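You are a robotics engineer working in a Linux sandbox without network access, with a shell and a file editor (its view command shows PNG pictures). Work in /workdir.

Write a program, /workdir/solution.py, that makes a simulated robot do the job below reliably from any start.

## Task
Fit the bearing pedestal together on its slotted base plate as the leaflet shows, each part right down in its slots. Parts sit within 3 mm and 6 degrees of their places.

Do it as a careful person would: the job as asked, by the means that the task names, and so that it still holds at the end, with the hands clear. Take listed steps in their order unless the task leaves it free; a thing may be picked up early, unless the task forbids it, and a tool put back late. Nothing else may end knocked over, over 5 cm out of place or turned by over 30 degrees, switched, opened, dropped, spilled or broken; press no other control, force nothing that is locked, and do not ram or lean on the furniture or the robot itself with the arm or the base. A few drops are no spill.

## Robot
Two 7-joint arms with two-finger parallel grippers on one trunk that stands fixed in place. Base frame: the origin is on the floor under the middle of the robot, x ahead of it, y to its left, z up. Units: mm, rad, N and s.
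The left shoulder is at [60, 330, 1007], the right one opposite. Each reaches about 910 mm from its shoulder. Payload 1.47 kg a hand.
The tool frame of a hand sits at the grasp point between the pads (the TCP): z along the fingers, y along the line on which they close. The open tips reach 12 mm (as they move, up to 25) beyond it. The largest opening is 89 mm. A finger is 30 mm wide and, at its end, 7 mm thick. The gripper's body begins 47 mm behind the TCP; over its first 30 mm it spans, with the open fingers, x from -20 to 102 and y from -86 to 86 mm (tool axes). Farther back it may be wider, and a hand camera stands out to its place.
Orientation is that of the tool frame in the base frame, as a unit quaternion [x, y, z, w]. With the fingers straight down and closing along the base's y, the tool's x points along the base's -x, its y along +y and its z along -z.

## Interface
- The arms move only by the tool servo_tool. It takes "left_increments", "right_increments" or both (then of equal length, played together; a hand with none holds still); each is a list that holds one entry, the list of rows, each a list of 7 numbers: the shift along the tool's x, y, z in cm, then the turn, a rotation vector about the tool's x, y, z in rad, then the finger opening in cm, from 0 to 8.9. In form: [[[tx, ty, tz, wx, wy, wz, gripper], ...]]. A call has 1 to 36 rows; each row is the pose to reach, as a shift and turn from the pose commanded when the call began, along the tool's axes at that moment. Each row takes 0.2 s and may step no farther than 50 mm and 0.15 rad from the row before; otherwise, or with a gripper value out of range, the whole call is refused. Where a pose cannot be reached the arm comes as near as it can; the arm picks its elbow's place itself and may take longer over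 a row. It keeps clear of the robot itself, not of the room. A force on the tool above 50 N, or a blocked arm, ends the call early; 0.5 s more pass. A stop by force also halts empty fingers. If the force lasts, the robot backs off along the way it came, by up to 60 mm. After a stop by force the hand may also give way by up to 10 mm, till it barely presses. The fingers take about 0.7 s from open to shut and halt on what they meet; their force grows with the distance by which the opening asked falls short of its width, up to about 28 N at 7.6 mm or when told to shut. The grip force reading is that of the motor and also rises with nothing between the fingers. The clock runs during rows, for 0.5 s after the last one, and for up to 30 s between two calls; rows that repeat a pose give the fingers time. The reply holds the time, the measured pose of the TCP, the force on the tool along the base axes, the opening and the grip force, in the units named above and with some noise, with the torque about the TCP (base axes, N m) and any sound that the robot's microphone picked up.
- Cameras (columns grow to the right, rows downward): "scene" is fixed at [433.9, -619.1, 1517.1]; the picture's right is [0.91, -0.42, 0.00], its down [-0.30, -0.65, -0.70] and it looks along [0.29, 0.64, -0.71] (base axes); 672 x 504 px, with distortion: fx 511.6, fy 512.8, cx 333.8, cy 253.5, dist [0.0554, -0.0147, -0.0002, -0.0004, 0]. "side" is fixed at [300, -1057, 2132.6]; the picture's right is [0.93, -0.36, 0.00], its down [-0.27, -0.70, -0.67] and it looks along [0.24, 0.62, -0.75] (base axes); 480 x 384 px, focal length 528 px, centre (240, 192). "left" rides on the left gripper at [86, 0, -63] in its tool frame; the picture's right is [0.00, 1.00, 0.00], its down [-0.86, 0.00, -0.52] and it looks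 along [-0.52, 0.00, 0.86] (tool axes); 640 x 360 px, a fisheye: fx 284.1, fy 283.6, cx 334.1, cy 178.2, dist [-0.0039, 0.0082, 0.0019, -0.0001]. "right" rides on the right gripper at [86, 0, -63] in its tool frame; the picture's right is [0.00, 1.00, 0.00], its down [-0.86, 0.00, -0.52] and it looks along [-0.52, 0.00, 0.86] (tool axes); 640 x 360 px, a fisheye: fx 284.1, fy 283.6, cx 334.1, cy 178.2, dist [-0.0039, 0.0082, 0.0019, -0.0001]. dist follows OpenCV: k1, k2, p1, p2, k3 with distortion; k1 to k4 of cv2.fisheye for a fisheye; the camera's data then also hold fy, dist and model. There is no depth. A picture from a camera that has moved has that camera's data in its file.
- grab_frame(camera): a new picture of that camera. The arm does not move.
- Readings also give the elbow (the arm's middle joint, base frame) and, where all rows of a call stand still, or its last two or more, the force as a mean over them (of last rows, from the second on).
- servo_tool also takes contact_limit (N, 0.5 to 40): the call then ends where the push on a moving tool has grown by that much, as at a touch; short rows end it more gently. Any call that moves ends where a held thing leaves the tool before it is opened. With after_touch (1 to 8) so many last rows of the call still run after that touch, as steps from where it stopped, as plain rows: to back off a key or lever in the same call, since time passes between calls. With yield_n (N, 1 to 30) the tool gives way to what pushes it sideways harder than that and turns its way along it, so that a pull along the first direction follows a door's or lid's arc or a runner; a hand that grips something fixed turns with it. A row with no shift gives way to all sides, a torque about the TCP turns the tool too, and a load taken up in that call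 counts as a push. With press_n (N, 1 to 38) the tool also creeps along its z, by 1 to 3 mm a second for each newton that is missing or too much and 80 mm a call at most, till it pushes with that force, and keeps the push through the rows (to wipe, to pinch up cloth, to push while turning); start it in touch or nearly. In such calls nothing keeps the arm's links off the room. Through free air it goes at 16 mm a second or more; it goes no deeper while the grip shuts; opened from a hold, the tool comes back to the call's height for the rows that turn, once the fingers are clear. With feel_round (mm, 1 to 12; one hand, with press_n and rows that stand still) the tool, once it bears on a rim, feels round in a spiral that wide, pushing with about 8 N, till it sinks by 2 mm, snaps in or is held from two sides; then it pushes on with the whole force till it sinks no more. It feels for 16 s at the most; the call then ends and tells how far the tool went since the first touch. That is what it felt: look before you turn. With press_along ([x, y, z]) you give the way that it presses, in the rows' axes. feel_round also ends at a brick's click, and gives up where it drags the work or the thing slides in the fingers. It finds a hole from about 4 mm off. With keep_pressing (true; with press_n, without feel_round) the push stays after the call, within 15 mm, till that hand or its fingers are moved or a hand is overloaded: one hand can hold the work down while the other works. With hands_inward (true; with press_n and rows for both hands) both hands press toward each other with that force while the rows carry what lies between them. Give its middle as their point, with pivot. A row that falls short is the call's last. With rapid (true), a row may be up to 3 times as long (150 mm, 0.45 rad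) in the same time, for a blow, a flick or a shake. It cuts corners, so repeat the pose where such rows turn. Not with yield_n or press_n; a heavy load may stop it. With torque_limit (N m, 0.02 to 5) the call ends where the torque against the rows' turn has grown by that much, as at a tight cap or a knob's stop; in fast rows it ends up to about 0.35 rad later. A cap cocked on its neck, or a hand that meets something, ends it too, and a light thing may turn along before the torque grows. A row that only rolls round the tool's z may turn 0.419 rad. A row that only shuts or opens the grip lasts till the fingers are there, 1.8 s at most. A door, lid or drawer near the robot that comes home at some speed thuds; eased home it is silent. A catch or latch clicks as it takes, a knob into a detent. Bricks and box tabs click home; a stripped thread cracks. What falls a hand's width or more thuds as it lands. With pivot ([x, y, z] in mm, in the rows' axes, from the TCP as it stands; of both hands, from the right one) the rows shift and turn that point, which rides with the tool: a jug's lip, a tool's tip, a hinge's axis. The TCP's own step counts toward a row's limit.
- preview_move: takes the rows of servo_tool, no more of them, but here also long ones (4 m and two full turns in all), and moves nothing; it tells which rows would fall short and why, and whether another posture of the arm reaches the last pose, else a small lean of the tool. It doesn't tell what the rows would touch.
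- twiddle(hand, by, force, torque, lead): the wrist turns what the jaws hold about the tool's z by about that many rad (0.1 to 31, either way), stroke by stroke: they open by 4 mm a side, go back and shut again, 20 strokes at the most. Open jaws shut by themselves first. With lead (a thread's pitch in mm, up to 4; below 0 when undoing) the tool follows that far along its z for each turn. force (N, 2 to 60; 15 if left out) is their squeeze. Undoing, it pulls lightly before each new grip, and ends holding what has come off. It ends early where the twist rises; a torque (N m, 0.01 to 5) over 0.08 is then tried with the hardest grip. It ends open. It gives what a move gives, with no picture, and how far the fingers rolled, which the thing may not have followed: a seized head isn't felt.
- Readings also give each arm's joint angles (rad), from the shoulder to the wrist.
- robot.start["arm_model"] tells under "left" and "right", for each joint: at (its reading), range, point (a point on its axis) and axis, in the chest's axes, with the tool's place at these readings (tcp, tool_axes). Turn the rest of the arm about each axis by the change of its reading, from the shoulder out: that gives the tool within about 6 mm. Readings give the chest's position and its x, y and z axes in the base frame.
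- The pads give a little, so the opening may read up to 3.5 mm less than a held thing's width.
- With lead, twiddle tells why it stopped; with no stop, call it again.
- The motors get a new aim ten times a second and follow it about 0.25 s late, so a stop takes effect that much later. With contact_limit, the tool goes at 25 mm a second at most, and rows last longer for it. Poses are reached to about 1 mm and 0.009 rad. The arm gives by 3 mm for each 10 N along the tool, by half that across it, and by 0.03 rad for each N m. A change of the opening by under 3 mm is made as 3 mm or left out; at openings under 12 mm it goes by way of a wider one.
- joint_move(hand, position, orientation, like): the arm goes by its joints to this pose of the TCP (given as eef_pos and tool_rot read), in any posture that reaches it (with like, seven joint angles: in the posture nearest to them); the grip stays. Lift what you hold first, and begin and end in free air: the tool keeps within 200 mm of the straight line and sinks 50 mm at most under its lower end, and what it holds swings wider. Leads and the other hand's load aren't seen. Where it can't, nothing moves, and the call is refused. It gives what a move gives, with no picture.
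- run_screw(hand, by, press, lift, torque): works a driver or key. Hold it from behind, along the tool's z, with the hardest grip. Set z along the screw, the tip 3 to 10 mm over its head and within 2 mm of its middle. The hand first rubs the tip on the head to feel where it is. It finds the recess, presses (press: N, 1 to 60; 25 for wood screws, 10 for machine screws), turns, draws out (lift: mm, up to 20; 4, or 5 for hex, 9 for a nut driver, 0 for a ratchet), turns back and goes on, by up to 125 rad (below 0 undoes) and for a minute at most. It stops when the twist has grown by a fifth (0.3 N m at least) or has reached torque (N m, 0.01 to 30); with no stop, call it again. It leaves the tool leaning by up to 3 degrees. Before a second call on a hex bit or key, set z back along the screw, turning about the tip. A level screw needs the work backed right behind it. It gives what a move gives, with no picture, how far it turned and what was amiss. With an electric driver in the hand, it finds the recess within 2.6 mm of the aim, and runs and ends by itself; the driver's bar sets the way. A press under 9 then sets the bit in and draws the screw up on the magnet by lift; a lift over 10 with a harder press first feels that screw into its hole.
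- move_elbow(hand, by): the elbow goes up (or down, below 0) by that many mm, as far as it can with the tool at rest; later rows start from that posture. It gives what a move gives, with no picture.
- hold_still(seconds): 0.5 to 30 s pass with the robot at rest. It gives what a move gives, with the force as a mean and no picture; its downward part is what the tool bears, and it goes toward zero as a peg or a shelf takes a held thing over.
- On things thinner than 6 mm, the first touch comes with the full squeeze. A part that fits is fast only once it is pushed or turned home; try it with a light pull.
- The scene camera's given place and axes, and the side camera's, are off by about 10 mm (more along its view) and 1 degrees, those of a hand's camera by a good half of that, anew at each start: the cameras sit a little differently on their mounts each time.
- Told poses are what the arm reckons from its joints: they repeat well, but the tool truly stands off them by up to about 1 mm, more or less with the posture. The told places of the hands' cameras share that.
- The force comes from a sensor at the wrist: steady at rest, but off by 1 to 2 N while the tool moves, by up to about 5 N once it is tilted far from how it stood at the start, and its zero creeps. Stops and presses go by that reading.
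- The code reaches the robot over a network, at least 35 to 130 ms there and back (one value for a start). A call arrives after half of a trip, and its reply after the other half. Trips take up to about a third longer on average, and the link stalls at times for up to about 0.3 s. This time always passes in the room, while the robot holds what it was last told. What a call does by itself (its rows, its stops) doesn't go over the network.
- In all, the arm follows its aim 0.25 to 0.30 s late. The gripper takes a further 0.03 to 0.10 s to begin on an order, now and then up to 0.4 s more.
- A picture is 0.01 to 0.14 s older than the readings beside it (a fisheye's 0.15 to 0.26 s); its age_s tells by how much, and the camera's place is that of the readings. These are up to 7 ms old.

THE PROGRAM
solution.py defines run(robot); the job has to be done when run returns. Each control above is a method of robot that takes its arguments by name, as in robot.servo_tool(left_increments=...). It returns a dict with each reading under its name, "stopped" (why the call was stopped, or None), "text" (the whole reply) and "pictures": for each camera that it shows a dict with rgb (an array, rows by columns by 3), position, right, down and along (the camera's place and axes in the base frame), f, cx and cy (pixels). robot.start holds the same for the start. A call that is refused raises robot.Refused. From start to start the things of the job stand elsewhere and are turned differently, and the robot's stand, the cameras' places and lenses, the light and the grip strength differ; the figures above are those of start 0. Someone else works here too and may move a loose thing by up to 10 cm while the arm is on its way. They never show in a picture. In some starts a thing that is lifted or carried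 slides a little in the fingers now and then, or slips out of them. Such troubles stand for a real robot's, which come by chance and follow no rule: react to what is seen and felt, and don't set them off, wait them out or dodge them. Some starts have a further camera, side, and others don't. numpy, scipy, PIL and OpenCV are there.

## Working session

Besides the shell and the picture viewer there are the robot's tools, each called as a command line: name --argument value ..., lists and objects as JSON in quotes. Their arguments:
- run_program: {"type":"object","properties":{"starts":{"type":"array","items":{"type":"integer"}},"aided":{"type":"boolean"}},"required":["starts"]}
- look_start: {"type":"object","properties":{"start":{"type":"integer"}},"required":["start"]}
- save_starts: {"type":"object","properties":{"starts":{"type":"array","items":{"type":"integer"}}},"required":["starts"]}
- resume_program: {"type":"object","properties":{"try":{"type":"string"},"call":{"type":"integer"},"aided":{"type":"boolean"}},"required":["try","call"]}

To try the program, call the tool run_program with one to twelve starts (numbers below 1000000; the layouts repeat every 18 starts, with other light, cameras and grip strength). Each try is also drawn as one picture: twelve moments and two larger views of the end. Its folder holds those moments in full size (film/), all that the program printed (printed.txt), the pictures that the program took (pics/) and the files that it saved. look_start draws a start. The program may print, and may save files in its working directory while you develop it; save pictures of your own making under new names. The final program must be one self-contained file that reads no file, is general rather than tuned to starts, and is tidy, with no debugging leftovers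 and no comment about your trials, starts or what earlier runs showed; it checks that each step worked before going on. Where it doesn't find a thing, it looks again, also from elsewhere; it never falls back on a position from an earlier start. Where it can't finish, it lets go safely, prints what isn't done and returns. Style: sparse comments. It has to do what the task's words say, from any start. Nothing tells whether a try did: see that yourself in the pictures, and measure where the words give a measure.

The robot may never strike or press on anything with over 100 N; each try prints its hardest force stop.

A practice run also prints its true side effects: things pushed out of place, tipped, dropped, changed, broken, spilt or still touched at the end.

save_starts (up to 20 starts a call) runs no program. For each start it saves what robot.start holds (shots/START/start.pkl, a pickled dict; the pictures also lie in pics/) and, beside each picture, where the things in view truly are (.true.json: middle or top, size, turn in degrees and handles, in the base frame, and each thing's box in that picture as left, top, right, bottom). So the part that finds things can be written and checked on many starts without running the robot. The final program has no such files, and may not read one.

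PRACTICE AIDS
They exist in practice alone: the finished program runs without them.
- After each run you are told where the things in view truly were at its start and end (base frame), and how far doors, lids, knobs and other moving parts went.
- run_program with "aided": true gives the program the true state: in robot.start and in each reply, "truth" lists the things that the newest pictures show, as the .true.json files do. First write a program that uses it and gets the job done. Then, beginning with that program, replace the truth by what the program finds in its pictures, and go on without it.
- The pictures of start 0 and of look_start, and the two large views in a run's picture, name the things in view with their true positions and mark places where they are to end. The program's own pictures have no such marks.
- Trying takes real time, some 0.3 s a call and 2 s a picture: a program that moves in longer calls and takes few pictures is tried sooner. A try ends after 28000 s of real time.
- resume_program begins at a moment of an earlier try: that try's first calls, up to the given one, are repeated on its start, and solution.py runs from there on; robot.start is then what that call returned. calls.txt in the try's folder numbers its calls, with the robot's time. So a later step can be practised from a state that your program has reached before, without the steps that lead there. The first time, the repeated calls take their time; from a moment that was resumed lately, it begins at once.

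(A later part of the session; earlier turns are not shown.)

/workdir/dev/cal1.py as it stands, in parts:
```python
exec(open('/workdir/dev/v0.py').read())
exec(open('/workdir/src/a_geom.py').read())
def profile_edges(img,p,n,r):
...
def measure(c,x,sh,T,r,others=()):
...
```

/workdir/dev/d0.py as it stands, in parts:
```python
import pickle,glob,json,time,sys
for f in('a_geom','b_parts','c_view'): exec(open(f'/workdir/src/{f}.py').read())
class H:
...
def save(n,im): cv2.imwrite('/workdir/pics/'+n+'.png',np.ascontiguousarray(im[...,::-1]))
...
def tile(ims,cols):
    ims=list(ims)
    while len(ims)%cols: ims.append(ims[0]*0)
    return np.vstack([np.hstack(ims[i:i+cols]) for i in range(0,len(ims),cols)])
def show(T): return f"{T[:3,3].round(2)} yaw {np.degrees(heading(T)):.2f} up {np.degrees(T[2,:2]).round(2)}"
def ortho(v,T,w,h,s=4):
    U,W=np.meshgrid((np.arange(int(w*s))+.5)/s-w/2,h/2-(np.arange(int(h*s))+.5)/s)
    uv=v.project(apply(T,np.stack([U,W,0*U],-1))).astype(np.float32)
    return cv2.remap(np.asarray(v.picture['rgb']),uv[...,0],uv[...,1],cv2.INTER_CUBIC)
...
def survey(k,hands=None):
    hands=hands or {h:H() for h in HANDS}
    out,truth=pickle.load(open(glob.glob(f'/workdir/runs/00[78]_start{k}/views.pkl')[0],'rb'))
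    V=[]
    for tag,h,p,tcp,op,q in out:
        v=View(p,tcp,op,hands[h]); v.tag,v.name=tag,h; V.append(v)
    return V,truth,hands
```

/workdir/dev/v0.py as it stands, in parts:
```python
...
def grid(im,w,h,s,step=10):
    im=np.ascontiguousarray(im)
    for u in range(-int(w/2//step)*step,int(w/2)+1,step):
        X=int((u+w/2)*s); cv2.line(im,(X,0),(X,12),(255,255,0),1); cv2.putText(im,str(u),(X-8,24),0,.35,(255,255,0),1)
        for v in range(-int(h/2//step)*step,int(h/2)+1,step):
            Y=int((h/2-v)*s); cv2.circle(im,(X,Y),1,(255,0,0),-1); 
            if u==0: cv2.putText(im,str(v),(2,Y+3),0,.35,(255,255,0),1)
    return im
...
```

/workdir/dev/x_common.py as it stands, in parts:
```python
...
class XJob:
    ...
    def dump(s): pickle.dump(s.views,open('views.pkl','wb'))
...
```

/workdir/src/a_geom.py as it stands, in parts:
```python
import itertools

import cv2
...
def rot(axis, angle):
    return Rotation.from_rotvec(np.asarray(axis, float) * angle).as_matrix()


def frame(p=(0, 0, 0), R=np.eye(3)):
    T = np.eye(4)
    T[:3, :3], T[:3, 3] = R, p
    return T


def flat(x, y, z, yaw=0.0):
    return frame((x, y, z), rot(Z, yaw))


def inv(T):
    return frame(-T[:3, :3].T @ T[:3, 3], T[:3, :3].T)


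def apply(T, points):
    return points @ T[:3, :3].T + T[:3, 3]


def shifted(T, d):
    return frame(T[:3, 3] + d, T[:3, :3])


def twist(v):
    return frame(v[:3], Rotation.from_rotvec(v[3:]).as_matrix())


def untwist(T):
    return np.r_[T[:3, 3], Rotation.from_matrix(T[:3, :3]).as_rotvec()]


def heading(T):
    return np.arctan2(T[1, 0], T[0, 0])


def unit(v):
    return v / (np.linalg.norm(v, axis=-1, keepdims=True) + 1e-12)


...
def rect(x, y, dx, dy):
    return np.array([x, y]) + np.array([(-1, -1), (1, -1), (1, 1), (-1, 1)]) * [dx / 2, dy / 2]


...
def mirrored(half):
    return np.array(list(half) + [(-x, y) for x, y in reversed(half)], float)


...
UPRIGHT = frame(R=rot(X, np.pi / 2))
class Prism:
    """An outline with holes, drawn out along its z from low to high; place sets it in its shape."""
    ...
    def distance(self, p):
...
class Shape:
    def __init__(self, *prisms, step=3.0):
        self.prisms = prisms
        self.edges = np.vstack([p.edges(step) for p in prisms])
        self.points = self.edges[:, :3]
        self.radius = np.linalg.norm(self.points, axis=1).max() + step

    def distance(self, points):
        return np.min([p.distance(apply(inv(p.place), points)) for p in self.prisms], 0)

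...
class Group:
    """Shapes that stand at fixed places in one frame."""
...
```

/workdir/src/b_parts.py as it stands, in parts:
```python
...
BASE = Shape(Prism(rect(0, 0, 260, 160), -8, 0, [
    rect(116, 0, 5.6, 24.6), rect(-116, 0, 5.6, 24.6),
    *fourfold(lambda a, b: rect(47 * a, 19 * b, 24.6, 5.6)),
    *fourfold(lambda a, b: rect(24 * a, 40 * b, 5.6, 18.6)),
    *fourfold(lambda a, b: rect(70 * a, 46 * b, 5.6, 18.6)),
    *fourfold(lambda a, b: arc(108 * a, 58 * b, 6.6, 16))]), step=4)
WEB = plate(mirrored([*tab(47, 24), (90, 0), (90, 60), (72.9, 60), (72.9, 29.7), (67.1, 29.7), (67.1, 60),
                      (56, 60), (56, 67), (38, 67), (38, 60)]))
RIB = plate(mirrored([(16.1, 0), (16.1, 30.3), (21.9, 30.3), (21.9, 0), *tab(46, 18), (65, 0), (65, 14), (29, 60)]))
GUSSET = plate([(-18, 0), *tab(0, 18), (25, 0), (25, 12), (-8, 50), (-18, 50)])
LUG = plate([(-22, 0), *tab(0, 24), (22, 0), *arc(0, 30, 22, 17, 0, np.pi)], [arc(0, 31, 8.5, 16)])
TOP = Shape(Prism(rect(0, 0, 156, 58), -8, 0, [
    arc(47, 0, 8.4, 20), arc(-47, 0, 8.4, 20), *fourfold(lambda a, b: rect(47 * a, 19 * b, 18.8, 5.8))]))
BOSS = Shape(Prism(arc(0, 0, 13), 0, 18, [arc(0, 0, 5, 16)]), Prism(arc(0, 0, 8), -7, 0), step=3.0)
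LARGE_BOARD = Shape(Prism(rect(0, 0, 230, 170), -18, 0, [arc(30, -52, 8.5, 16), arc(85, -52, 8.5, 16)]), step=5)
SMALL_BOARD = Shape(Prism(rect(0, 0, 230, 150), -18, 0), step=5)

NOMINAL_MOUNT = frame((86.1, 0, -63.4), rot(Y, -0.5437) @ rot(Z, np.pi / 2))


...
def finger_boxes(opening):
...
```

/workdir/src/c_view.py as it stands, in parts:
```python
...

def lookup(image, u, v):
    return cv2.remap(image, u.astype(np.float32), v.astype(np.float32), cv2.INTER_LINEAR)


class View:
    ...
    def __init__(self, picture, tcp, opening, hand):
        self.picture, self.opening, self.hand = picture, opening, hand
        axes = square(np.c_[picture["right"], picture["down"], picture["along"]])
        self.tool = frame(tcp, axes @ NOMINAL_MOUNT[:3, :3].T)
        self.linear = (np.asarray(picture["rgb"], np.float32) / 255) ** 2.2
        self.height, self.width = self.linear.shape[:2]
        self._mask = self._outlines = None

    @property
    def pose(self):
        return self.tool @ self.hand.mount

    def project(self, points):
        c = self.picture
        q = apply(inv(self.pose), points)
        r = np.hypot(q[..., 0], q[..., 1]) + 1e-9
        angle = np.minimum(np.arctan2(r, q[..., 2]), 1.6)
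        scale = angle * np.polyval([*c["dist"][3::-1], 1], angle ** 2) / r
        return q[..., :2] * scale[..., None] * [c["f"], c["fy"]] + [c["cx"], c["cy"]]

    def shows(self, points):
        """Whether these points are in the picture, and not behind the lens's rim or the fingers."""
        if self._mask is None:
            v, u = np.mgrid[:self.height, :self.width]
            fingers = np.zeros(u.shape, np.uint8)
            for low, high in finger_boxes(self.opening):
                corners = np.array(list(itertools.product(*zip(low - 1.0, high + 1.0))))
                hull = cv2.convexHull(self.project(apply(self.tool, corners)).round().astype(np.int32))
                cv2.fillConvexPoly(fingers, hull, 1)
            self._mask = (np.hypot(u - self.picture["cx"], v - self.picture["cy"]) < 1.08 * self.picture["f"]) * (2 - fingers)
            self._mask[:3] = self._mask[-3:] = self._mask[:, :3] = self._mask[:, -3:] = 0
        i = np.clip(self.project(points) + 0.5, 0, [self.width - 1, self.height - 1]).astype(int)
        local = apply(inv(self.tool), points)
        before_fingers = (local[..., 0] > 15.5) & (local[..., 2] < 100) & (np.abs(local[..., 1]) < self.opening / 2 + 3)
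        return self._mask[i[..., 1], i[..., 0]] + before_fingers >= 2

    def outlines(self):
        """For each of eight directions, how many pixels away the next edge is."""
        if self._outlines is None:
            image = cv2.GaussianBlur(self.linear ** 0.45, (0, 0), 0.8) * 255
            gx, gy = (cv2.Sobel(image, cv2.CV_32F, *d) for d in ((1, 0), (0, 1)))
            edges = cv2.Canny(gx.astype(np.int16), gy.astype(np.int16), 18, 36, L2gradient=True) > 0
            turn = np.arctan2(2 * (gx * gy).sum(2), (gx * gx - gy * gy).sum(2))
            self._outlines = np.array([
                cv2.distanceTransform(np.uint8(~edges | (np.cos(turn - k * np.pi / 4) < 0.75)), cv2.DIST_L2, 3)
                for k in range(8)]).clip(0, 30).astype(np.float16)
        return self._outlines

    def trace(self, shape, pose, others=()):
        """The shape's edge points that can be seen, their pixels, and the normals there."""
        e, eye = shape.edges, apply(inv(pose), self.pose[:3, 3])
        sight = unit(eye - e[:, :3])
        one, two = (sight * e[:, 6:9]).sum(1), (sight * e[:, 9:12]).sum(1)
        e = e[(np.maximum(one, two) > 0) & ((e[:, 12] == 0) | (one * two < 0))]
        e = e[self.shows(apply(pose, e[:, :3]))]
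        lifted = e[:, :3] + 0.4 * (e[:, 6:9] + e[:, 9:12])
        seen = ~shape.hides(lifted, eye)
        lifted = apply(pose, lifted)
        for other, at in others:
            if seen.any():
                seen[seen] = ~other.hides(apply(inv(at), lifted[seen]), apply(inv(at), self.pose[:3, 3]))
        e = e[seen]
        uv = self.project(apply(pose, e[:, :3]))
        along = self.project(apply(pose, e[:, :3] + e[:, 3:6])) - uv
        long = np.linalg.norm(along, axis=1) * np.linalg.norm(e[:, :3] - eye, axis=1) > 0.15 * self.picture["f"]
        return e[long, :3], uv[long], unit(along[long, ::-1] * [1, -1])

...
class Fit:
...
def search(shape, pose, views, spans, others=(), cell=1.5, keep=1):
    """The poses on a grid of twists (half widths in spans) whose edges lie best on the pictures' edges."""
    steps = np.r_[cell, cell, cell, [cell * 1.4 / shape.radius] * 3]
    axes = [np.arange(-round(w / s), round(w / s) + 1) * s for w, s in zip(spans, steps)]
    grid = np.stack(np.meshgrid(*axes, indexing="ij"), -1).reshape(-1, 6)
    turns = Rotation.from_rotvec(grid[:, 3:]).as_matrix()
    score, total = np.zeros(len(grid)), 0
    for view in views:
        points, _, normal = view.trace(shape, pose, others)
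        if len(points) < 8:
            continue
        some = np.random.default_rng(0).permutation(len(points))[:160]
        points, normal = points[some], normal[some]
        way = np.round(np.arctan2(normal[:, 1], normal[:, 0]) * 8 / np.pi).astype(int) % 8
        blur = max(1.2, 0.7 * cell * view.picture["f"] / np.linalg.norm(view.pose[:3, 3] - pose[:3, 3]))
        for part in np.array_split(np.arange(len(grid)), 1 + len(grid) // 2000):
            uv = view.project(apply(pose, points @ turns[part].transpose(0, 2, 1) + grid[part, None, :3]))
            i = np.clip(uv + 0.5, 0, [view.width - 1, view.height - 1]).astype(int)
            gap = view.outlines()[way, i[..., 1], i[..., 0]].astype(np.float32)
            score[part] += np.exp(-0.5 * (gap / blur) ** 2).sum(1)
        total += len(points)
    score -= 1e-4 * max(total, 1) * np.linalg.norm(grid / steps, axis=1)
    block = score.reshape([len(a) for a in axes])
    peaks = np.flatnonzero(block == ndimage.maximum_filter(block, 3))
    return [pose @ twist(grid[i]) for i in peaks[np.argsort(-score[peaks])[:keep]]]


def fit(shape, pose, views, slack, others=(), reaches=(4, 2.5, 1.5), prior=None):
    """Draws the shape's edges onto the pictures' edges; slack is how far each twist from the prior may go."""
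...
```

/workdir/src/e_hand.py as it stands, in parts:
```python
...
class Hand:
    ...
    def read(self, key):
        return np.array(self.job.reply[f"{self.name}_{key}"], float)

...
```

View /workdir/pics/o.png

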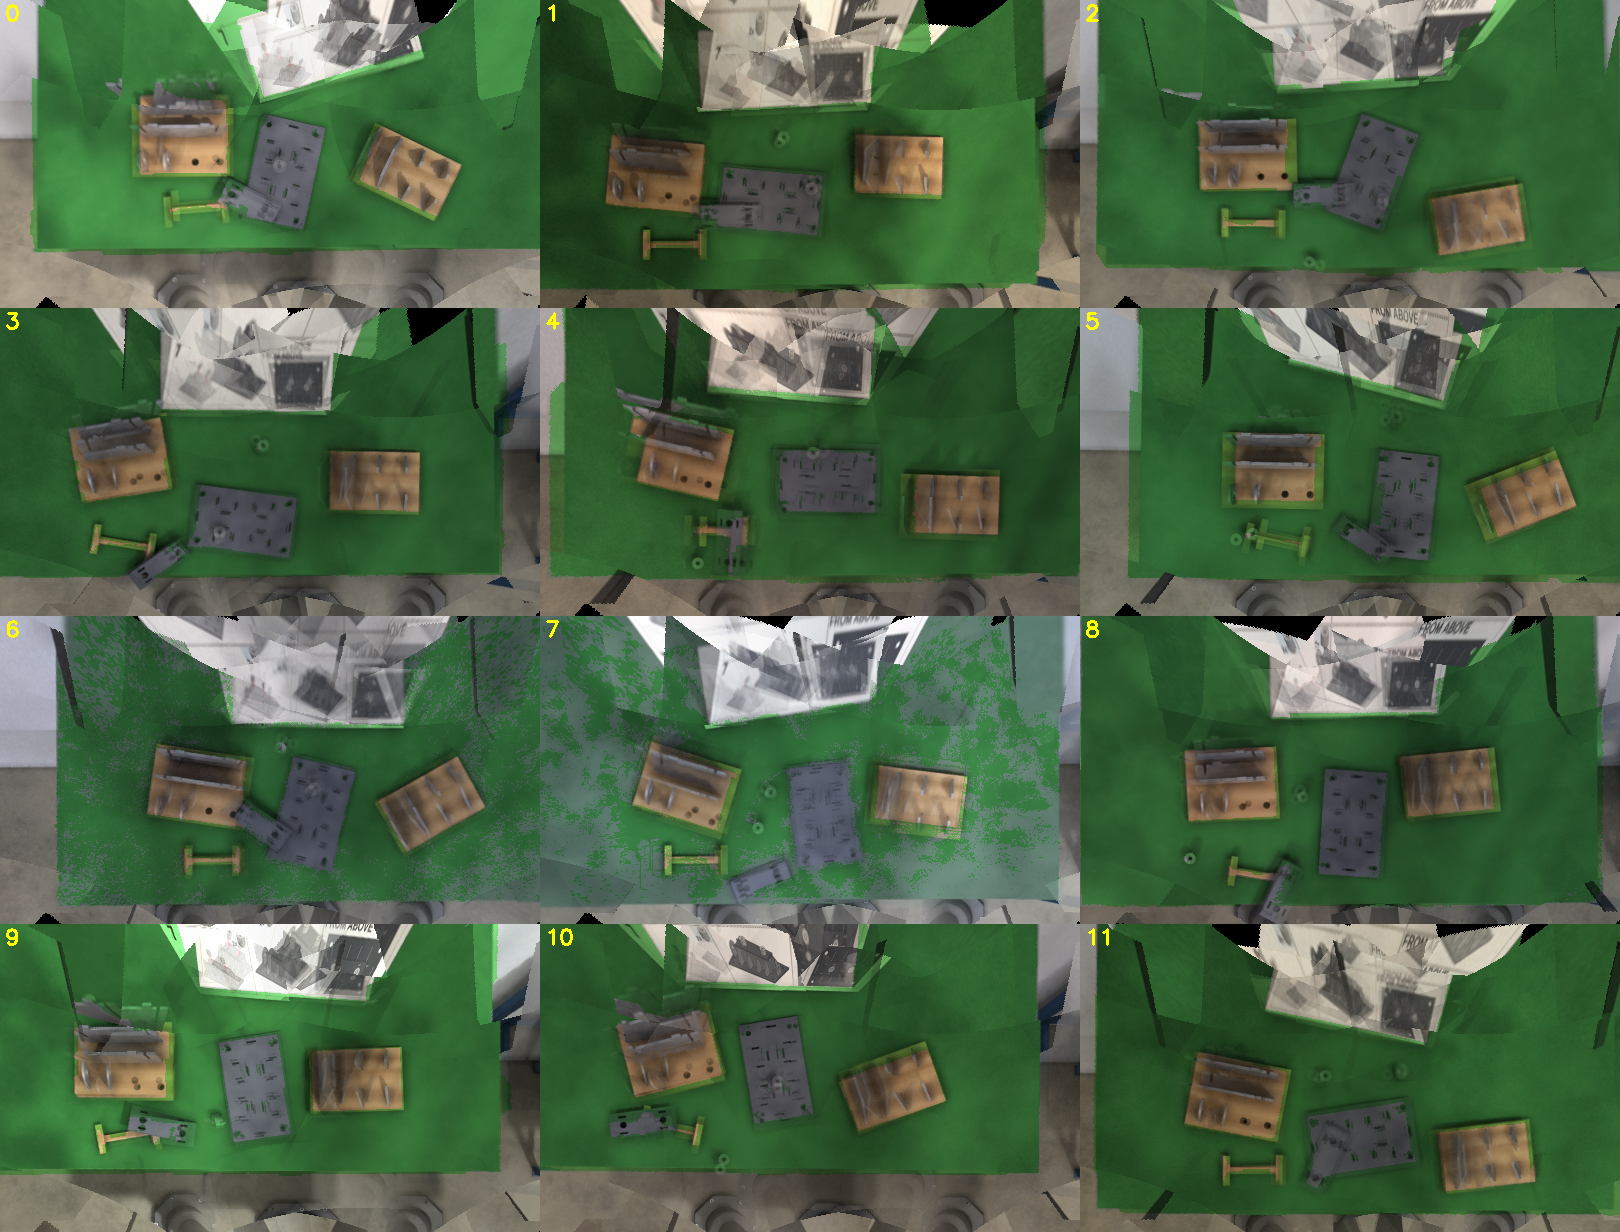

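```bash
cd /workdir && python3 - <<'EOF'
exec(open('dev/d0.py').read())
from scipy.optimize import least_squares
# rest and leaflet shapes: look at ortho crops with truth
ims=[]
for k in (8,13,17,1):
    V,t,h=survey(k); r=[x for x in t if x['name']=='plate rest'][0]; T=flat(*r['centre'][:2],756,np.radians(r['yaw']))
    v=max([v for v in V if v.shows(T[None,:3,3])[0]],key=lambda v:unit(v.pose[:3,3]-T[:3,3])[2])
    ims.append(ortho(v,T,200,110,4))
save('x',tile(ims,2))
for k in range(18):
    V,t,h=survey(k); print(k,[(x['centre'],x['size'],x['yaw']) for x in t if x['name']=='leaflet'],[(x['centre'],x['yaw'],x['tilt'],x['foot_top_z']) for x in t if x['name']=='top plate'])
EOF
```

```text
0 [] [([594.0, 125.0, 757.0], -117.0, 3, [748.0, 765.0])]
1 [([919.0, 143.0, 873.0], [420.0, 193.0, 265.0], -87.0)] [([566.0, 278.0, 757.0], 90.0, 4, [748.0, 767.0])]
2 [([977.0, 45.0, 873.0], [420.0, 193.0, 265.0], -86.0)] [([612.0, 145.0, 757.0], -88.0, 4, [748.0, 767.0])]
3 [([931.0, 137.0, 873.0], [420.0, 193.0, 265.0], -91.0)] [([463.0, 354.0, 755.0], 124.0, 23, [740.0, 770.0])]
4 [([965.0, 127.0, 873.0], [420.0, 193.0, 265.0], -95.0)] [([519.0, 264.0, 756.0], 177.0, 11, [740.0, 771.0])]
5 [] [([520.0, 41.0, 751.0], -125.0, 5, [740.0, 762.0])]
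6 [([919.0, -50.0, 873.0], [420.0, 193.0, 265.0], -90.0)] [([577.0, 96.0, 758.0], 55.0, 4, [748.0, 768.0])]
7 [([939.0, 135.0, 873.0], [420.0, 193.0, 265.0], -82.0)] [([438.0, 199.0, 744.0], -69.0, 0, [740.0, 748.0])]
8 [] [([420.0, 252.0, 760.0], -28.0, 0, [755.0, 764.0])]
9 [([1011.0, 32.0, 873.0], [420.0, 193.0, 265.0], -95.0)] [([588.0, 344.0, 758.0], 80.0, 10, [740.0, 777.0])]
10 [([1035.0, 176.0, 873.0], [420.0, 193.0, 265.0], -91.0)] [([588.0, 487.0, 760.0], -82.0, 0, [756.0, 764.0])]
11 [] [([514.0, 131.0, 752.0], -25.0, 0, [748.0, 756.0])]
12 [] [([468.0, 212.0, 760.0], -84.0, 0, [755.0, 764.0])]
13 [] [([517.0, 248.0, 755.0], -115.0, 22, [740.0, 769.0])]
14 [] [([547.0, 127.0, 750.0], 87.0, 4, [740.0, 760.0])]
15 [([950.0, 44.0, 873.0], [420.0, 193.0, 265.0], -87.0)] [([462.0, 366.0, 760.0], 113.0, 6, [747.0, 772.0])]
16 [] [([430.0, 336.0, 754.0], -105.0, 20, [740.0, 767.0])]
17 [([874.0, 49.0, 873.0], [420.0, 193.0, 265.0], -77.0)] [([403.0, 386.0, 754.0], -113.0, 20, [740.0, 767.0])]
```

View /workdir/pics/x.png

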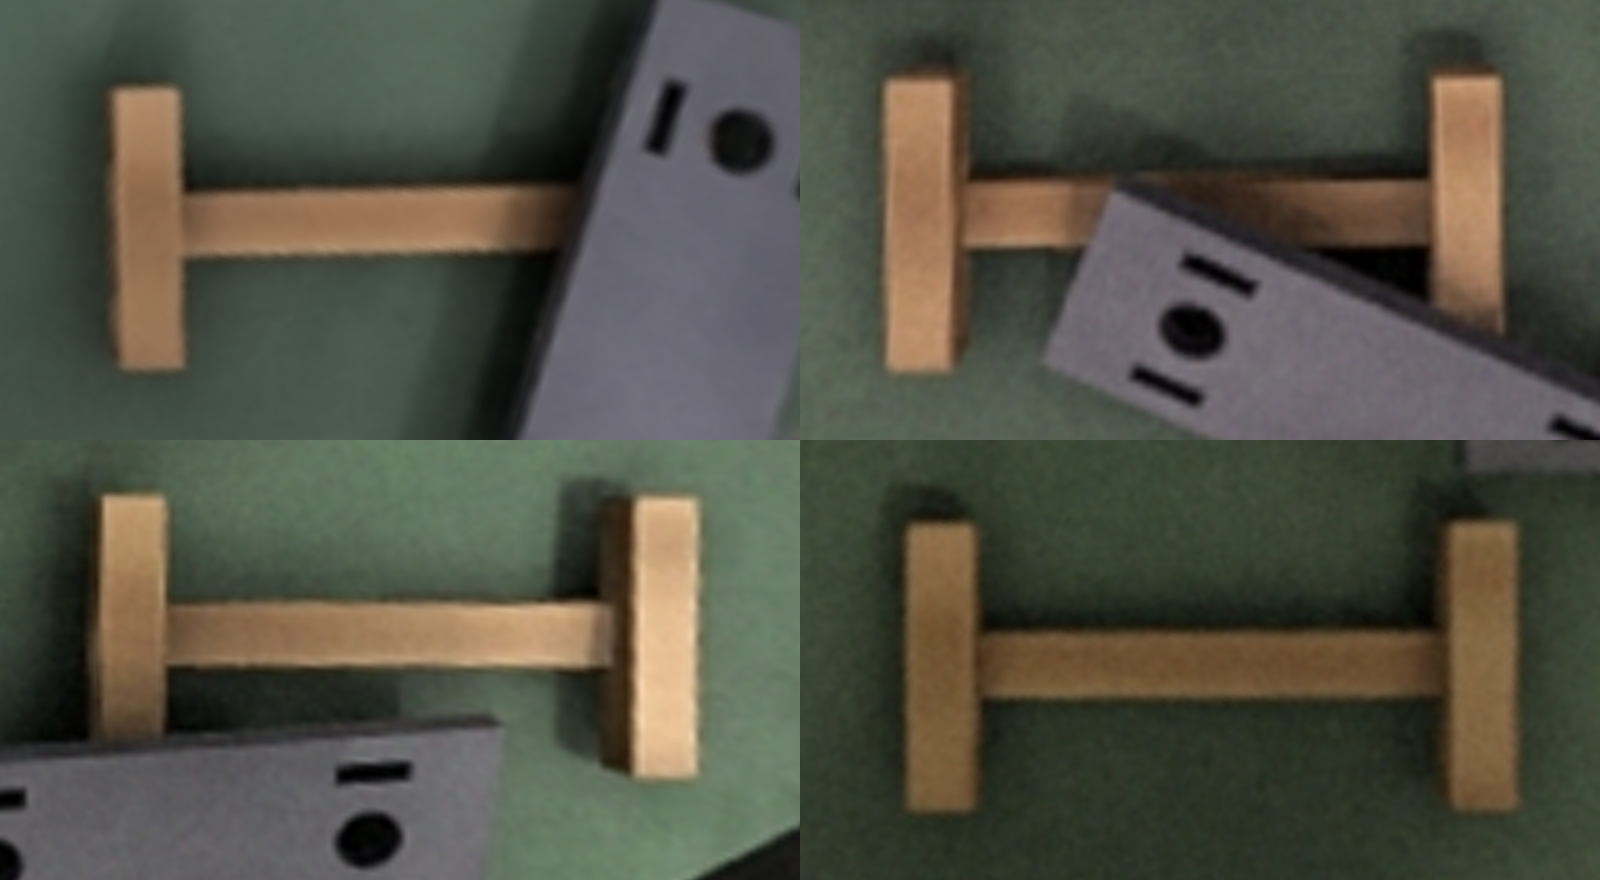

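```bash
cd /workdir && python3 - <<'EOF'
s=open('src/b_parts.py').read()
s=s.replace('''
NOMINAL_MOUNT =''','''REST = Shape(Prism(rect(66, 0, 16, 70), -16, 0), Prism(rect(-66, 0, 16, 70), -16, 0), Prism(rect(0, 0, 116, 16), -16, -8))
LEAFLET = Shape(Prism([(0, 0), (130, 0), (130, 265)], -210, 210, place=UPRIGHT), step=12)

NOMINAL_MOUNT =''')
open('src/b_parts.py','w').write(s)
s=open('src/c_view.py').read()
old=s[s.index('    def outlines(self):'):s.index('    def trace(self')]
new='''    @functools.cached_property
    def outlines(self):
        return edge_gaps(self.image)

    @functools.cached_property
    def bare(self):
        """1 where the picture has the colour of the table's top."""
        logs = np.log(cv2.GaussianBlur(self.image, (0, 0), 1.0) + 4)
        tint = logs[..., ::2] - logs[..., 1:2]
        lit = tint[self.image.max(2) > 40]
        table = np.median(lit[lit[:, 0] < np.percentile(lit[:, 0], 30)], 0)
        return np.float32(np.linalg.norm(tint - table, axis=2) < 0.15)

'''
s=s.replace(old,new)
s=s.replace("view.outlines()[","view.outlines[")
s=s.replace('''        self.linear = (np.asarray(picture["rgb"], np.float32) / 255) ** 2.2
''','''        self.image = np.asarray(picture["rgb"], np.float32)
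        self.linear = (self.image / 255) ** 2.2
''')
s=s.replace("        self._mask = self._outlines = None\n","")
old=s[s.index('    def shows(self, points):'):s.index('        i = np.clip(self.project(points) + 0.5')]
new='''    @functools.cached_property
    def mask(self):
        """0 at the rim of the picture, 1 on the fingers, 2 elsewhere."""
        v, u = np.mgrid[:self.height, :self.width]
        fingers = np.zeros(u.shape, np.uint8)
        for low, high in finger_boxes(self.opening):
            corners = np.array(list(itertools.product(*zip(low - 1.0, high + 1.0))))
            hull = cv2.convexHull(self.project(apply(self.tool, corners)).round().astype(np.int32))
            cv2.fillConvexPoly(fingers, hull, 1)
        mask = (np.hypot(u - self.picture["cx"], v - self.picture["cy"]) < 1.08 * self.picture["f"]) * (2 - fingers)
        mask[:3] = mask[-3:] = mask[:, :3] = mask[:, -3:] = 0
        return mask

    def shows(self, points):
'''
s=s.replace(old,new).replace("self._mask[","self.mask[")
s=s.replace('''def lookup(image, u, v):
    return cv2.remap(image, u.astype(np.float32), v.astype(np.float32), cv2.INTER_LINEAR)
''','''def lookup(image, uv):
    return cv2.remap(image, np.float32(uv), None, cv2.INTER_LINEAR)


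def edge_gaps(image):
    """For each of eight directions, how many pixels away the next edge is."""
    image = cv2.GaussianBlur(image, (0, 0), 0.8)
    gx, gy = (cv2.Sobel(image, cv2.CV_32F, *d) for d in ((1, 0), (0, 1)))
    edges = cv2.Canny(gx.astype(np.int16), gy.astype(np.int16), 18, 36, L2gradient=True) > 0
    turn = np.arctan2(2 * (gx * gy).sum(2), (gx * gx - gy * gy).sum(2))
    return np.array([cv2.distanceTransform(np.uint8(~edges | (np.cos(turn - k * np.pi / 4) < 0.75)), cv2.DIST_L2, 3)
                     for k in range(8)]).clip(0, 30).astype(np.float16)


def direction(u, v):
    return np.round(np.arctan2(v, u) * 8 / np.pi).astype(int) % 8
''')
s=s.replace("way = np.round(np.arctan2(normal[:, 1], normal[:, 0]) * 8 / np.pi).astype(int) % 8","way = direction(*normal.T)")
s+='''

class Chart:
    """The table from above, put together from several views."""
    CELL, MARGIN = 2.0, 150

    def __init__(self, views, table, low=(300, -720), high=(1100, 800)):
        self.views, self.table, self.low = views, table, np.array(low, float)
        self.grid = np.stack(np.meshgrid(*(np.arange(a, b, self.CELL) for a, b in zip(low, high)), indexing="ij"), -1)
        self.levels = {}
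        bare = self.blend(table, lambda view, uv: lookup(view.bare, uv))
        count, labels = cv2.connectedComponents(cv2.erode(np.uint8(bare > 0.6), np.ones((5, 5), np.uint8)))
        large = np.flatnonzero(np.bincount(labels.ravel())[1:] > 0.02 * labels.size) + 1
        self.bare = self.grid[np.isin(labels, large)]
        self.covered = np.float32(1 - bare) * (self.seen > 0)

    def blend(self, z, measure):
        points = np.dstack([self.grid, np.full(self.grid.shape[:2], z)])
        total, self.seen = 0.0, 0.0
        for view in self.views:
            sight = view.pose[:3, 3] - points
            weight = np.float32(view.shows(points) * unit(sight)[..., 2] ** 4 * 1e5 / (sight ** 2).sum(-1))
            weight = cv2.erode(weight, np.ones((3, 3), np.uint8))
            total, self.seen = total + measure(view, view.project(points)) * weight, self.seen + weight
        return total / (self.seen + 1e-3)

    def level(self, z, blur):
        if (z, blur) not in self.levels:
            self.levels[z, blur] = self.blend(z, lambda view, uv: np.exp(
                -0.5 * (np.float32(edge_gaps(lookup(view.image, uv))) * self.CELL / blur) ** 2))
        return self.levels[z, blur]

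    def match(self, loops, z, yaws, blur=3.0, keep=5, covered=None):
        """Poses at height z at which these closed outlines lie on edges and the first of them covers the table."""
        edges = Prism(loops[0], 0, 1, loops[1:]).edges(4.0)
        edges = edges[edges[:, 8] > 0.5]
        edges = edges[np.linspace(0, len(edges) - 1, min(len(edges), 120)).astype(int)]
        inner = np.array([p for p in np.random.default_rng(0).uniform(loops[0].min(0), loops[0].max(0), (60, 2))
                          if cv2.pointPolygonTest(np.float32(loops[0]), tuple(p), False) > 0])[:30]
        layers = [*self.level(z, blur), self.covered if covered is None else covered]
        layers = np.pad(np.float32(layers), [(0, 0), (self.MARGIN,) * 2, (self.MARGIN,) * 2])
        rows, columns = self.covered.shape
        best, turn = np.zeros((2, rows, columns), np.float32)

        def mean(channels, points):
            total = np.zeros((rows, columns), np.float32)
            for k, (i, j) in zip(channels, np.round(points / self.CELL).astype(int) + self.MARGIN):
                total += layers[k, i:i + rows, j:j + columns]
            return total / len(points)

        for yaw in yaws:
            R = rot(Z, yaw)[:2, :2]
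            normals = edges[:, 9:11] @ R.T
            score = mean(direction(normals[:, 1], normals[:, 0]), edges[:, :2] @ R.T) * mean([8] * len(inner), inner @ R.T)
            turn[score > best] = yaw
            best = np.maximum(best, score)
        peaks = np.argwhere((best == ndimage.maximum_filter(best, 9)) & (best > 0.03))
        peaks = peaks[np.argsort(-best[tuple(peaks.T)])[:keep]]
        return [flat(*self.grid[i, j], z, turn[i, j]) for i, j in peaks]
'''
open('src/c_view.py','w').write(s)
s=open('src/a_geom.py').read()
s=s.replace("import itertools\n","import functools\nimport itertools\n")
open('src/a_geom.py','w').write(s)
EOF
cat > dev/t3.py <<'EOF'
exec(open('/workdir/dev/d0.py').read())
def err(T,t,sym=180):
    return np.hypot(*(T[:2,3]-t['centre'][:2])).round(),round((np.degrees(heading(T))-t['yaw']+sym/2)%sym-sym/2)
for k in map(int,sys.argv[1:]):
    V,t,h=survey(k); t0=time.time(); O=[v for v in V if v.tag=='over']
    c=Chart(O,740.); s=f'{k} '
    for name,loops,z in(('slotted base plate',BASE.prisms[0].loops,748),('large parts board',LARGE_BOARD.prisms[0].loops[:1],758),('small parts board',SMALL_BOARD.prisms[0].loops,758)):
        C=c.match(loops,z,np.radians(np.arange(0,180,3)),blur=4.)
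        tt=[x for x in t if x['name']==name]
        if tt: E=[err(T,tt[0]) for T in C]; i=int(np.argmin([e[0]+abs(e[1]) for e in E])); s+=f'| {name[:6]} rank {i} {E[i][0]} {E[i][1]} '
    print(s,round(time.time()-t0,1))
EOF
python3 dev/t3.py $(seq 0 17)
```

```text
0 | slotte rank 0 5.0 1 | large  rank 0 3.0 0 | small  rank 0 4.0 -2  3.4
1 | slotte rank 0 2.0 -1 | large  rank 0 1.0 -1 | small  rank 1 6.0 2  3.2
2 | slotte rank 0 3.0 -1 | large  rank 0 5.0 2 | small  rank 1 5.0 -1  3.2
3 | slotte rank 0 2.0 2 | large  rank 0 1.0 -1 | small  rank 0 4.0 1  3.2
4 | slotte rank 1 8.0 1 | large  rank 0 15.0 1 | small  rank 0 5.0 2  3.2
5 | slotte rank 0 3.0 0 | large  rank 0 4.0 0 | small  rank 0 4.0 0  3.2
6 | slotte rank 0 2.0 -1 | large  rank 0 3.0 0 | small  rank 0 2.0 1  3.2
7 | slotte rank 0 4.0 -1 | large  rank 0 2.0 -1 | small  rank 2 1.0 1  3.3
8 | slotte rank 0 1.0 1 | large  rank 0 2.0 0 | small  rank 3 7.0 0  3.2
9 | slotte rank 0 1.0 -3 | large  rank 1 6.0 0 | small  rank 0 1.0 1  3.3
10 | slotte rank 0 6.0 -1 | large  rank 0 8.0 0 | small  rank 1 1.0 1  3.5
11 | slotte rank 0 5.0 0 | large  rank 1 6.0 -1 | small  rank 1 8.0 0  3.3
12 | slotte rank 0 1.0 2 | large  rank 0 3.0 1 | small  rank 2 6.0 -2  3.4
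13 | slotte rank 0 3.0 0 | large  rank 0 3.0 0 | small  rank 0 1.0 1  3.4
14 | slotte rank 0 1.0 0 | large  rank 0 4.0 1 | small  rank 0 4.0 -1  3.4
15 | slotte rank 0 2.0 -1 | large  rank 0 3.0 2 | small  rank 0 1.0 0  3.5
16 | slotte rank 0 0.0 -1 | large  rank 0 1.0 0 | small  rank 0 1.0 0  3.7
17 | slotte rank 0 3.0 -1 | large  rank 0 6.0 -2 | small  rank 0 1.0 1  3.7
```

```bash
cd /workdir && python3 - <<'EOF'
s=open('src/c_view.py').read()
old=s[s.index('    @functools.cached_property\n    def bare(self):'):s.index('    def trace(self')]
new='''    @functools.cached_property
    def stuff(self):
        """Three layers that tell where the picture has the colour of the table's top, of wood and of steel."""
        logs = np.log(cv2.GaussianBlur(self.image, (0, 0), 1.0) + 4)
        tint = logs[..., ::2] - logs[..., 1:2]
        lit = tint[self.image.max(2) > 40]
        tint -= np.median(lit[lit[:, 0] < np.percentile(lit[:, 0], 30)], 0)
        bare, blue = np.linalg.norm(tint, axis=2) < 0.13, tint[..., 1] > 0
        return np.float32(np.dstack([bare, ~bare & ~blue, ~bare & blue]))

'''
s=s.replace(old,new)
old=s[s.index('        bare = self.blend(table'):s.index('    def blend(')]
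new='''        self.bare, self.wood, self.steel = self.blend(table, lambda view, uv: lookup(view.stuff, uv).transpose(2, 0, 1))

    def outline(self):
        _, labels = cv2.connectedComponents(cv2.erode(np.uint8(self.bare > 0.6), np.ones((5, 5), np.uint8)))
        large = np.flatnonzero(np.bincount(labels.ravel())[1:] > 0.02 * labels.size) + 1
        return cv2.convexHull(np.float32(self.grid[np.isin(labels, large)]))[:, 0]

'''
s=s.replace(old,new)
s=s.replace("total, self.seen = 0.0, 0.0","total, seen = 0.0, 1e-3").replace("total, self.seen = total + measure(view, view.project(points)) * weight, self.seen + weight","total, seen = total + measure(view, view.project(points)) * weight, seen + weight").replace("return total / (self.seen + 1e-3)","return total / seen")
s=s.replace("def match(self, loops, z, yaws, blur=3.0, keep=5, covered=None):","def match(self, loops, colour, z, yaws, blur=3.0, keep=4):")
s=s.replace("lie on edges and the first of them covers the table.","lie on edges and the first is filled with the colour.")
s=s.replace("self.covered if covered is None else covered]","colour]").replace("self.covered.shape","colour.shape")
s=s.replace("    steps = np.r_[cell, cell, cell, [cell * 1.4 / shape.radius] * 3]\n","    arms = [np.linalg.norm(np.cross(shape.points, axis), axis=1).max() for axis in (X, Y, Z)]\n    steps = cell * np.r_[1, 1, 1, 1.4 / np.array(arms)]\n")
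s=s.replace("[:160]","[:120]")
open('src/c_view.py','w').write(s)
EOF
cat > src/d_scene.py <<'EOF'


# ---------------------------------------------------------------- the things on the table

FLAT_SLACK = [10, 10, 1.5, 0.004, 0.004, 0.05]
FREE_SLACK = [10, 10, 10, 0.3, 0.3, 0.2]
HALF_TURN = flat(0, 0, 0, np.pi)
LYING = frame(R=rot(Y, np.pi / 2)) @ frame(-5.5 * Z)


class Thing:
    def __init__(self, name, shape, at=None, holder=None):
        self.name, self.shape, self.at, self.holder = name, shape, at, holder

    @property
    def pose(self):
        return self.at if self.holder is None else self.holder.pose @ self.at

    def put(self, pose, holder=None):
        self.at, self.holder = pose if holder is None else inv(holder.pose) @ pose, holder


class Scene:
    def __init__(self):
        self.table, self.outline = 740.0, None
        self.base, self.top = Thing("base plate", BASE), Thing("top plate", TOP)
        self.large, self.small = Thing("large board", LARGE_BOARD), Thing("small board", SMALL_BOARD)
        self.rest, self.leaflet = Thing("plate rest", REST), Thing("leaflet", LEAFLET)
        self.bosses = [Thing("boss", BOSS), Thing("boss", BOSS)]
        quarter = np.pi / 2
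        self.things = [
            self.base, self.large, self.small, self.rest, self.leaflet, self.top, *self.bosses,
            *(Thing("web", WEB, flat(0, y, 0), self.large) for y in (58, 8)),
            *(Thing("lug", LUG, flat(x, -52, 0, quarter), self.large) for x in (-80, -30)),
            *(Thing("rib", RIB, flat(x, 0, 0, quarter), self.small) for x in (-92, -40)),
            *(Thing("gusset", GUSSET, flat(x, 40 * s, 0, s * quarter), self.small) for x in (20, 80) for s in (1, -1))]

    def parts(self, holder):
        return [t for t in self.things if t.holder is holder]

    def whole(self, thing):
        return Group([(thing.shape, np.eye(4)), *((part.shape, part.at) for part in self.parts(thing))])

    def known(self, *but):
        """The things whose place is known, but for these and what they hold."""
        return [t for t in self.things if t not in but and t.holder not in but and (t.holder or t).at is not None]

    def around(self, *but):
        return [(t.shape, t.pose) for t in self.known(*but)]

    def gap(self, points, things, table=True):
        """How far each point is from the table and these things."""
        gaps = points[..., 2] - self.table if table else np.full(points.shape[:-1], np.inf)
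        for thing in things:
            local = apply(inv(thing.pose), points)
            near = (np.abs(local - thing.shape.middle) < thing.shape.half + 70).all(-1)
            if near.any():
                gaps[near] = np.minimum(gaps[near], thing.shape.distance(local[near]))
        return gaps

    def match(self, thing, pose, views, spans, slack, cell=1.5):
        shape, others = self.whole(thing), self.around(thing)
        return fit(shape, search(shape, pose, views, spans, others, cell)[0], views, slack, others)

    def best_views(self, views, pose, count):
        """The nearest views of this place, all by one hand."""
        def remoteness(view):
            sight = view.pose[:3, 3] - pose[:3, 3]
            return np.linalg.norm(sight) / unit(sight)[2]

        corners = pose[:3, 3] + np.c_[rect(0, 0, 24, 24), np.zeros(4)]
        views = sorted((v for v in views if v.shows(corners).all()), key=remoteness)
        by_hand = [[v for v in views if v.hand is hand][:count] for hand in dict.fromkeys(v.hand for v in views)]
        return max(by_hand, key=lambda some: sum(1 / remoteness(v) for v in some), default=[])

    def guesses(self, thing, chart):
        half = np.radians(np.arange(0, 180, 3))
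        loops = thing.shape.prisms[0].loops
        if thing is self.base:
            return chart.match(loops, chart.steel, self.table + 8, half, 4.0, 3)
        if thing in (self.large, self.small):
            found = chart.match(loops[:1], chart.wood, self.table + 18, half, 4.0, 3)
            return found + [pose @ HALF_TURN for pose in found]
        if thing is self.rest:
            return chart.match([REST_OUTLINE], chart.wood, self.table + 16, half, 3.0, 3)
        if thing is self.leaflet:
            return chart.match([rect(10, 0, 20, 420)], 1 - chart.bare, self.table, np.radians(np.arange(-45, 46, 1.5)), 4.0, 6)
        if thing is self.top:
            return [pose for z in (8, 16, 24) for pose in chart.match(loops, chart.steel, self.table + z, half, keep=2)]
        standing = [shifted(pose, -18 * Z) for z in (25, 33, 43)
                    for pose in chart.match(loops, chart.steel, self.table + z, [0.0], 2.0, 10)]
        turns = np.radians(np.arange(0, 360, 15))
        return standing + [pose @ LYING for z in (13, 21, 31)
                           for pose in chart.match([BOSS_PROFILE], chart.steel, self.table + z, turns, 2.0, 10)]

    def find(self, thing, chart):
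        """Looks for the thing all over the chart; tells whether it is there."""
        fits = []
        for pose in self.guesses(thing, chart):
            if thing.shape is BOSS and abs(self.gap(apply(pose, BOSS.points), self.known(thing)).min()) > 4:
                continue
            views = self.best_views(chart.views, pose, 3)
            if thing is self.top:
                fits.append(self.match(thing, pose, views, [5, 5, 5, 0.42, 0.18, 0.05], FREE_SLACK, 2.5))
            elif thing.shape is BOSS:
                upright = pose[2, 2] > 0.5
                slack = [5, 5, 1, 0.02, 0.02, 0.01] if upright else [1, 5, 5, 0.3, 0.02, 0.01]
                fits.append(self.match(thing, pose, views, [4, 4, 0, 0, 0, 0] if upright else [0, 4, 4, 0.3, 0, 0], slack))
            else:
                fits.append(self.match(thing, pose, views, [10, 10, 0, 0, 0, 0.05], FLAT_SLACK, 2.0))
        best = max(fits, key=lambda f: f.share * f.count ** 0.25, default=Fit(None))
        self.fits = fits
        if best.share > (0.6 if thing.shape is BOSS else 0.45):
            thing.put(best.pose)
            return True
        return False
EOF
python3 - <<'EOF'
s=open('/workdir/src/b_parts.py').read()
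s=s.replace('''LEAFLET =''','''REST_OUTLINE = mirrored([(58, -8), (58, -35), (74, -35), (74, 35), (58, 35), (58, 8)])
BOSS_PROFILE = np.array([(-12.5, -8), (-5.5, -8), (-5.5, -13), (12.5, -13), (12.5, 13), (-5.5, 13), (-5.5, 8), (-12.5, 8)])
LEAFLET =''')
open('/workdir/src/b_parts.py','w').write(s)
s=open('/workdir/src/a_geom.py').read()
s=s.replace('''        self.radius = np.linalg.norm(self.points, axis=1).max() + step
''','''        self.middle, self.half = (self.points.max(0) + self.points.min(0)) / 2, np.ptp(self.points, axis=0) / 2
''').replace('''        self.radius = np.linalg.norm(self.points, axis=1).max()
''','')
open('/workdir/src/a_geom.py','w').write(s)
EOF
sed -i "s/for f in('a_geom','b_parts','c_view')/for f in('a_geom','b_parts','c_view','d_scene')/" dev/d0.py
cat > dev/t4.py <<'EOF'
exec(open('/workdir/dev/d0.py').read())
def err(T,t,sym=180):
    return float(np.hypot(*(T[:2,3]-t['centre'][:2])).round()),round((np.degrees(heading(T))-t['yaw']+sym/2)%sym-sym/2)
def calib(V,hand,B):
    V=[v for v in V if v.hand is hand and v.tag=='cal']; F=[fit(BASE,search(BASE,B,[v],[14,14,0,0,0,.06],cell=2)[0],[v],[20,20,20,.05,.05,.05]) for v in V]
    res=lambda z:np.r_[np.ravel([untwist(inv(B@twist(z[6:]))@v.pose@twist(z[:6])@inv(v.pose)@f.pose)*[1,1,1,150,150,150] for v,f in zip(V,F)]),z[:6]*[.03,.03,.03,15,15,15],z[8]*.3]
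    r=least_squares(res,np.zeros(12)); hand.mount=hand.mount@twist(r.x[:6]); return r.fun.std().round(2)
for k in map(int,sys.argv[1:]):
    V,t,h=survey(k); t0=time.time(); O=[v for v in V if v.tag=='over']
    S=Scene(); tr=lambda n:[x for x in t if n in x['name']]
    B=flat(*tr('slotted')[0]['centre'][:2],748,np.radians(tr('slotted')[0]['yaw'])); s=f'{k} cal {[float(calib(V,x,B)) for x in h.values()]}'
    c=Chart(V,740.); S.outline=c.outline()
    for th,n,sym in((S.base,'slotted',180),(S.large,'large',360),(S.small,'small',360),(S.rest,'rest',180),(S.leaflet,'leaflet',90),(S.top,'top plate',180),(S.bosses[0],'boss',1),(S.bosses[1],'boss',1)):
        ok=S.find(th,c); F=sorted(S.fits,key=lambda f:-f.share*f.count**.25)
        s+=f'\n   {n} {ok} '
        if F:
            T=F[0].pose
            if th is S.leaflet: T=T@frame((96,0,0))
            if th.shape is BOSS: T=T@frame((0,0,5.5))
            s+=f'{min([err(T,x,sym) for x in tr(n)],default=None)} tilt {np.degrees(np.arccos(T[2,2])).round()} z {T[2,3]:.0f} '+' '.join(f'{f.share:.2f}/{f.count}'+('*' if np.linalg.norm(f.pose[:3,3]-F[0].pose[:3,3])<6 else '') for f in F[:5])
    print(s,round(time.time()-t0,1),flush=True)
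    pickle.dump(([x.at for x in S.things[:8]],S.outline),open(f'/workdir/dev/scene{k}.pkl','wb'))
EOF
python3 dev/t4.py 0 9 12
```

```text
0 cal [1.61, 0.09]
   slotted True (344.0, -65) tilt 0.0 z 748 0.45/522* 0.44/476 0.17/315
   large False (557.0, -26) tilt 0.0 z 758 0.44/1140* 0.43/1132* 0.42/1012 0.41/1131 0.40/788
   small True (2.0, -1) tilt 0.0 z 758 0.76/1740* 0.48/1108 0.42/986 0.42/923 0.35/655
   rest True (593.0, 60) tilt 0.0 z 756 0.87/133* 0.96/76 0.35/285
   leaflet True None tilt 0.0 z 740 0.55/51* 0.48/40 0.38/80 0.35/101 0.35/101
   top plate True (479.0, -72) tilt 25.0 z 771 0.67/90* 0.71/50 0.62/18 0.26/239 0.25/247
   boss True (3.0, 0) tilt 0.0 z 753 0.61/126* 0.60/84 0.55/119 0.42/94 0.41/88
   boss True (1.0, 0) tilt 0.0 z 761 0.90/168* 0.60/124 0.60/84 0.55/119 0.51/96 29.8
9 cal [0.11, 0.05]
   slotted True (1.0, 0) tilt 0.0 z 748 0.88/1601* 0.57/401 0.50/348
   large True (0.0, 0) tilt 0.0 z 757 0.91/2119* 0.57/1328* 0.52/1336* 0.46/1234 0.47/1016
   small True (1.0, 0) tilt 0.0 z 758 0.88/2199* 0.54/1353* 0.55/1033 0.51/889 0.44/1085
   rest True (0.0, 0) tilt 0.0 z 756 0.59/533* 0.56/161 0.76/34
   leaflet True (2.0, 0) tilt 0.0 z 740 0.84/70* 0.23/68 0.22/67 0.23/61 0.19/57
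   top plate True (0.0, 0) tilt 10.0 z 762 0.84/979* 0.84/978* 0.62/709* 0.91/31 0.00/0
   boss True (323.0, 0) tilt 0.0 z 770 0.66/101* 0.00/0 0.00/0 0.00/0 0.00/0
   boss True (323.0, 0) tilt 0.0 z 771 0.66/100* 0.00/0 0.00/0 0.00/0 0.00/0 25.3
12 cal [1.36, 1.48]
   slotted True (368.0, -75) tilt 0.0 z 749 0.47/685* 0.46/654 0.37/723
   large True (2.0, -1) tilt 0.0 z 759 0.54/1321* 0.50/1180 0.46/1292 0.44/1220 0.39/739
   small True (5.0, -2) tilt 0.0 z 753 0.58/1034* 0.57/1029* 0.47/789 0.42/753* 0.41/705
   rest True (711.0, -63) tilt 0.0 z 755 0.59/172* 0.79/19 0.00/0
   leaflet True None tilt 0.0 z 740 1.00/21* 0.96/23 0.96/23 0.95/20 0.90/19
   top plate True (3.0, 1) tilt 0.0 z 762 0.76/812* 0.76/811* 0.62/664 0.38/430 0.38/433
   boss True (109.0, 0) tilt 90.0 z 753 0.68/155* 0.63/146 0.81/42 0.74/58 0.74/56
   boss True (104.0, 0) tilt 0.0 z 761 0.67/153* 0.67/136 0.65/148 0.81/42 0.74/58 30.2
```

```bash
cd /workdir && python3 - <<'EOF'
exec(open('dev/d0.py').read())
ims=[]
for k in (0,12,9,6):
    V,t,h=survey(k); c=Chart(V,740.); ims.append(np.uint8(255*np.dstack([c.wood,c.bare,c.steel]))[::-1,::-1])
    x=[x for x in t if 'slotted' in x['name']]; print(k,[(a['centre'],a['yaw']) for a in x]); B=flat(*x[0]['centre'][:2],748,np.radians(x[0]['yaw']))
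    for v in V:
        if v.tag=='cal' and k in(0,12):
            f=fit(BASE,search(BASE,B,[v],[14,14,0,0,0,.06],cell=2)[0],[v],[20,20,20,.05,.05,.05]); print(v.name,show(f.pose),f.share.round(2))
save('x',tile(ims,2))
EOF
```

```text
0 [([665.0, 42.0, 744.0], 167.0)]
left [655.7   37.85 746.86] yaw 166.64 up [1.63 0.89] 0.33
left [669.69  31.53 749.49] yaw 168.45 up [-0.46 -0.19] 0.29
left [661.83  42.12 747.04] yaw 167.40 up [0.97 0.28] 0.31
left [662.09  43.85 748.59] yaw 167.42 up [3.21 0.16] 0.35
right [667.02  44.11 745.27] yaw 166.87 up [-0.33 -0.4 ] 0.77
right [664.34  40.39 744.74] yaw 166.85 up [0.02 0.04] 0.77
right [666.49  39.3  745.06] yaw 166.92 up [-0.16  0.26] 0.76
right [668.55  42.51 745.13] yaw 166.85 up [-0.39 -0.21] 0.79
12 [([571.0, -11.0, 744.0], -17.0)]
left [573.56  -9.17 741.53] yaw -16.32 up [ 0.07 -0.05] 0.72
left [570.63  -7.66 741.42] yaw -16.29 up [0.33 0.15] 0.74
left [568.44 -10.46 744.87] yaw -16.34 up [1.94 1.13] 0.61
left [572.25 -11.93 745.66] yaw -16.37 up [-2.25 -0.35] 0.59
right [565.19  -8.69 744.16] yaw -16.96 up [1.23 0.25] 0.56
right [563.21 -14.73 746.57] yaw -16.65 up [-0.26  0.5 ] 0.45
right [575.34 -13.4  748.75] yaw -17.06 up [ 0.98 -0.45] 0.53
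right [572.93  -6.08 744.08] yaw -17.00 up [-1.72  0.38] 0.56
9 [([688.0, 111.0, 744.0], -171.0)]
6 [([604.0, -31.0, 744.0], -14.0)]
```

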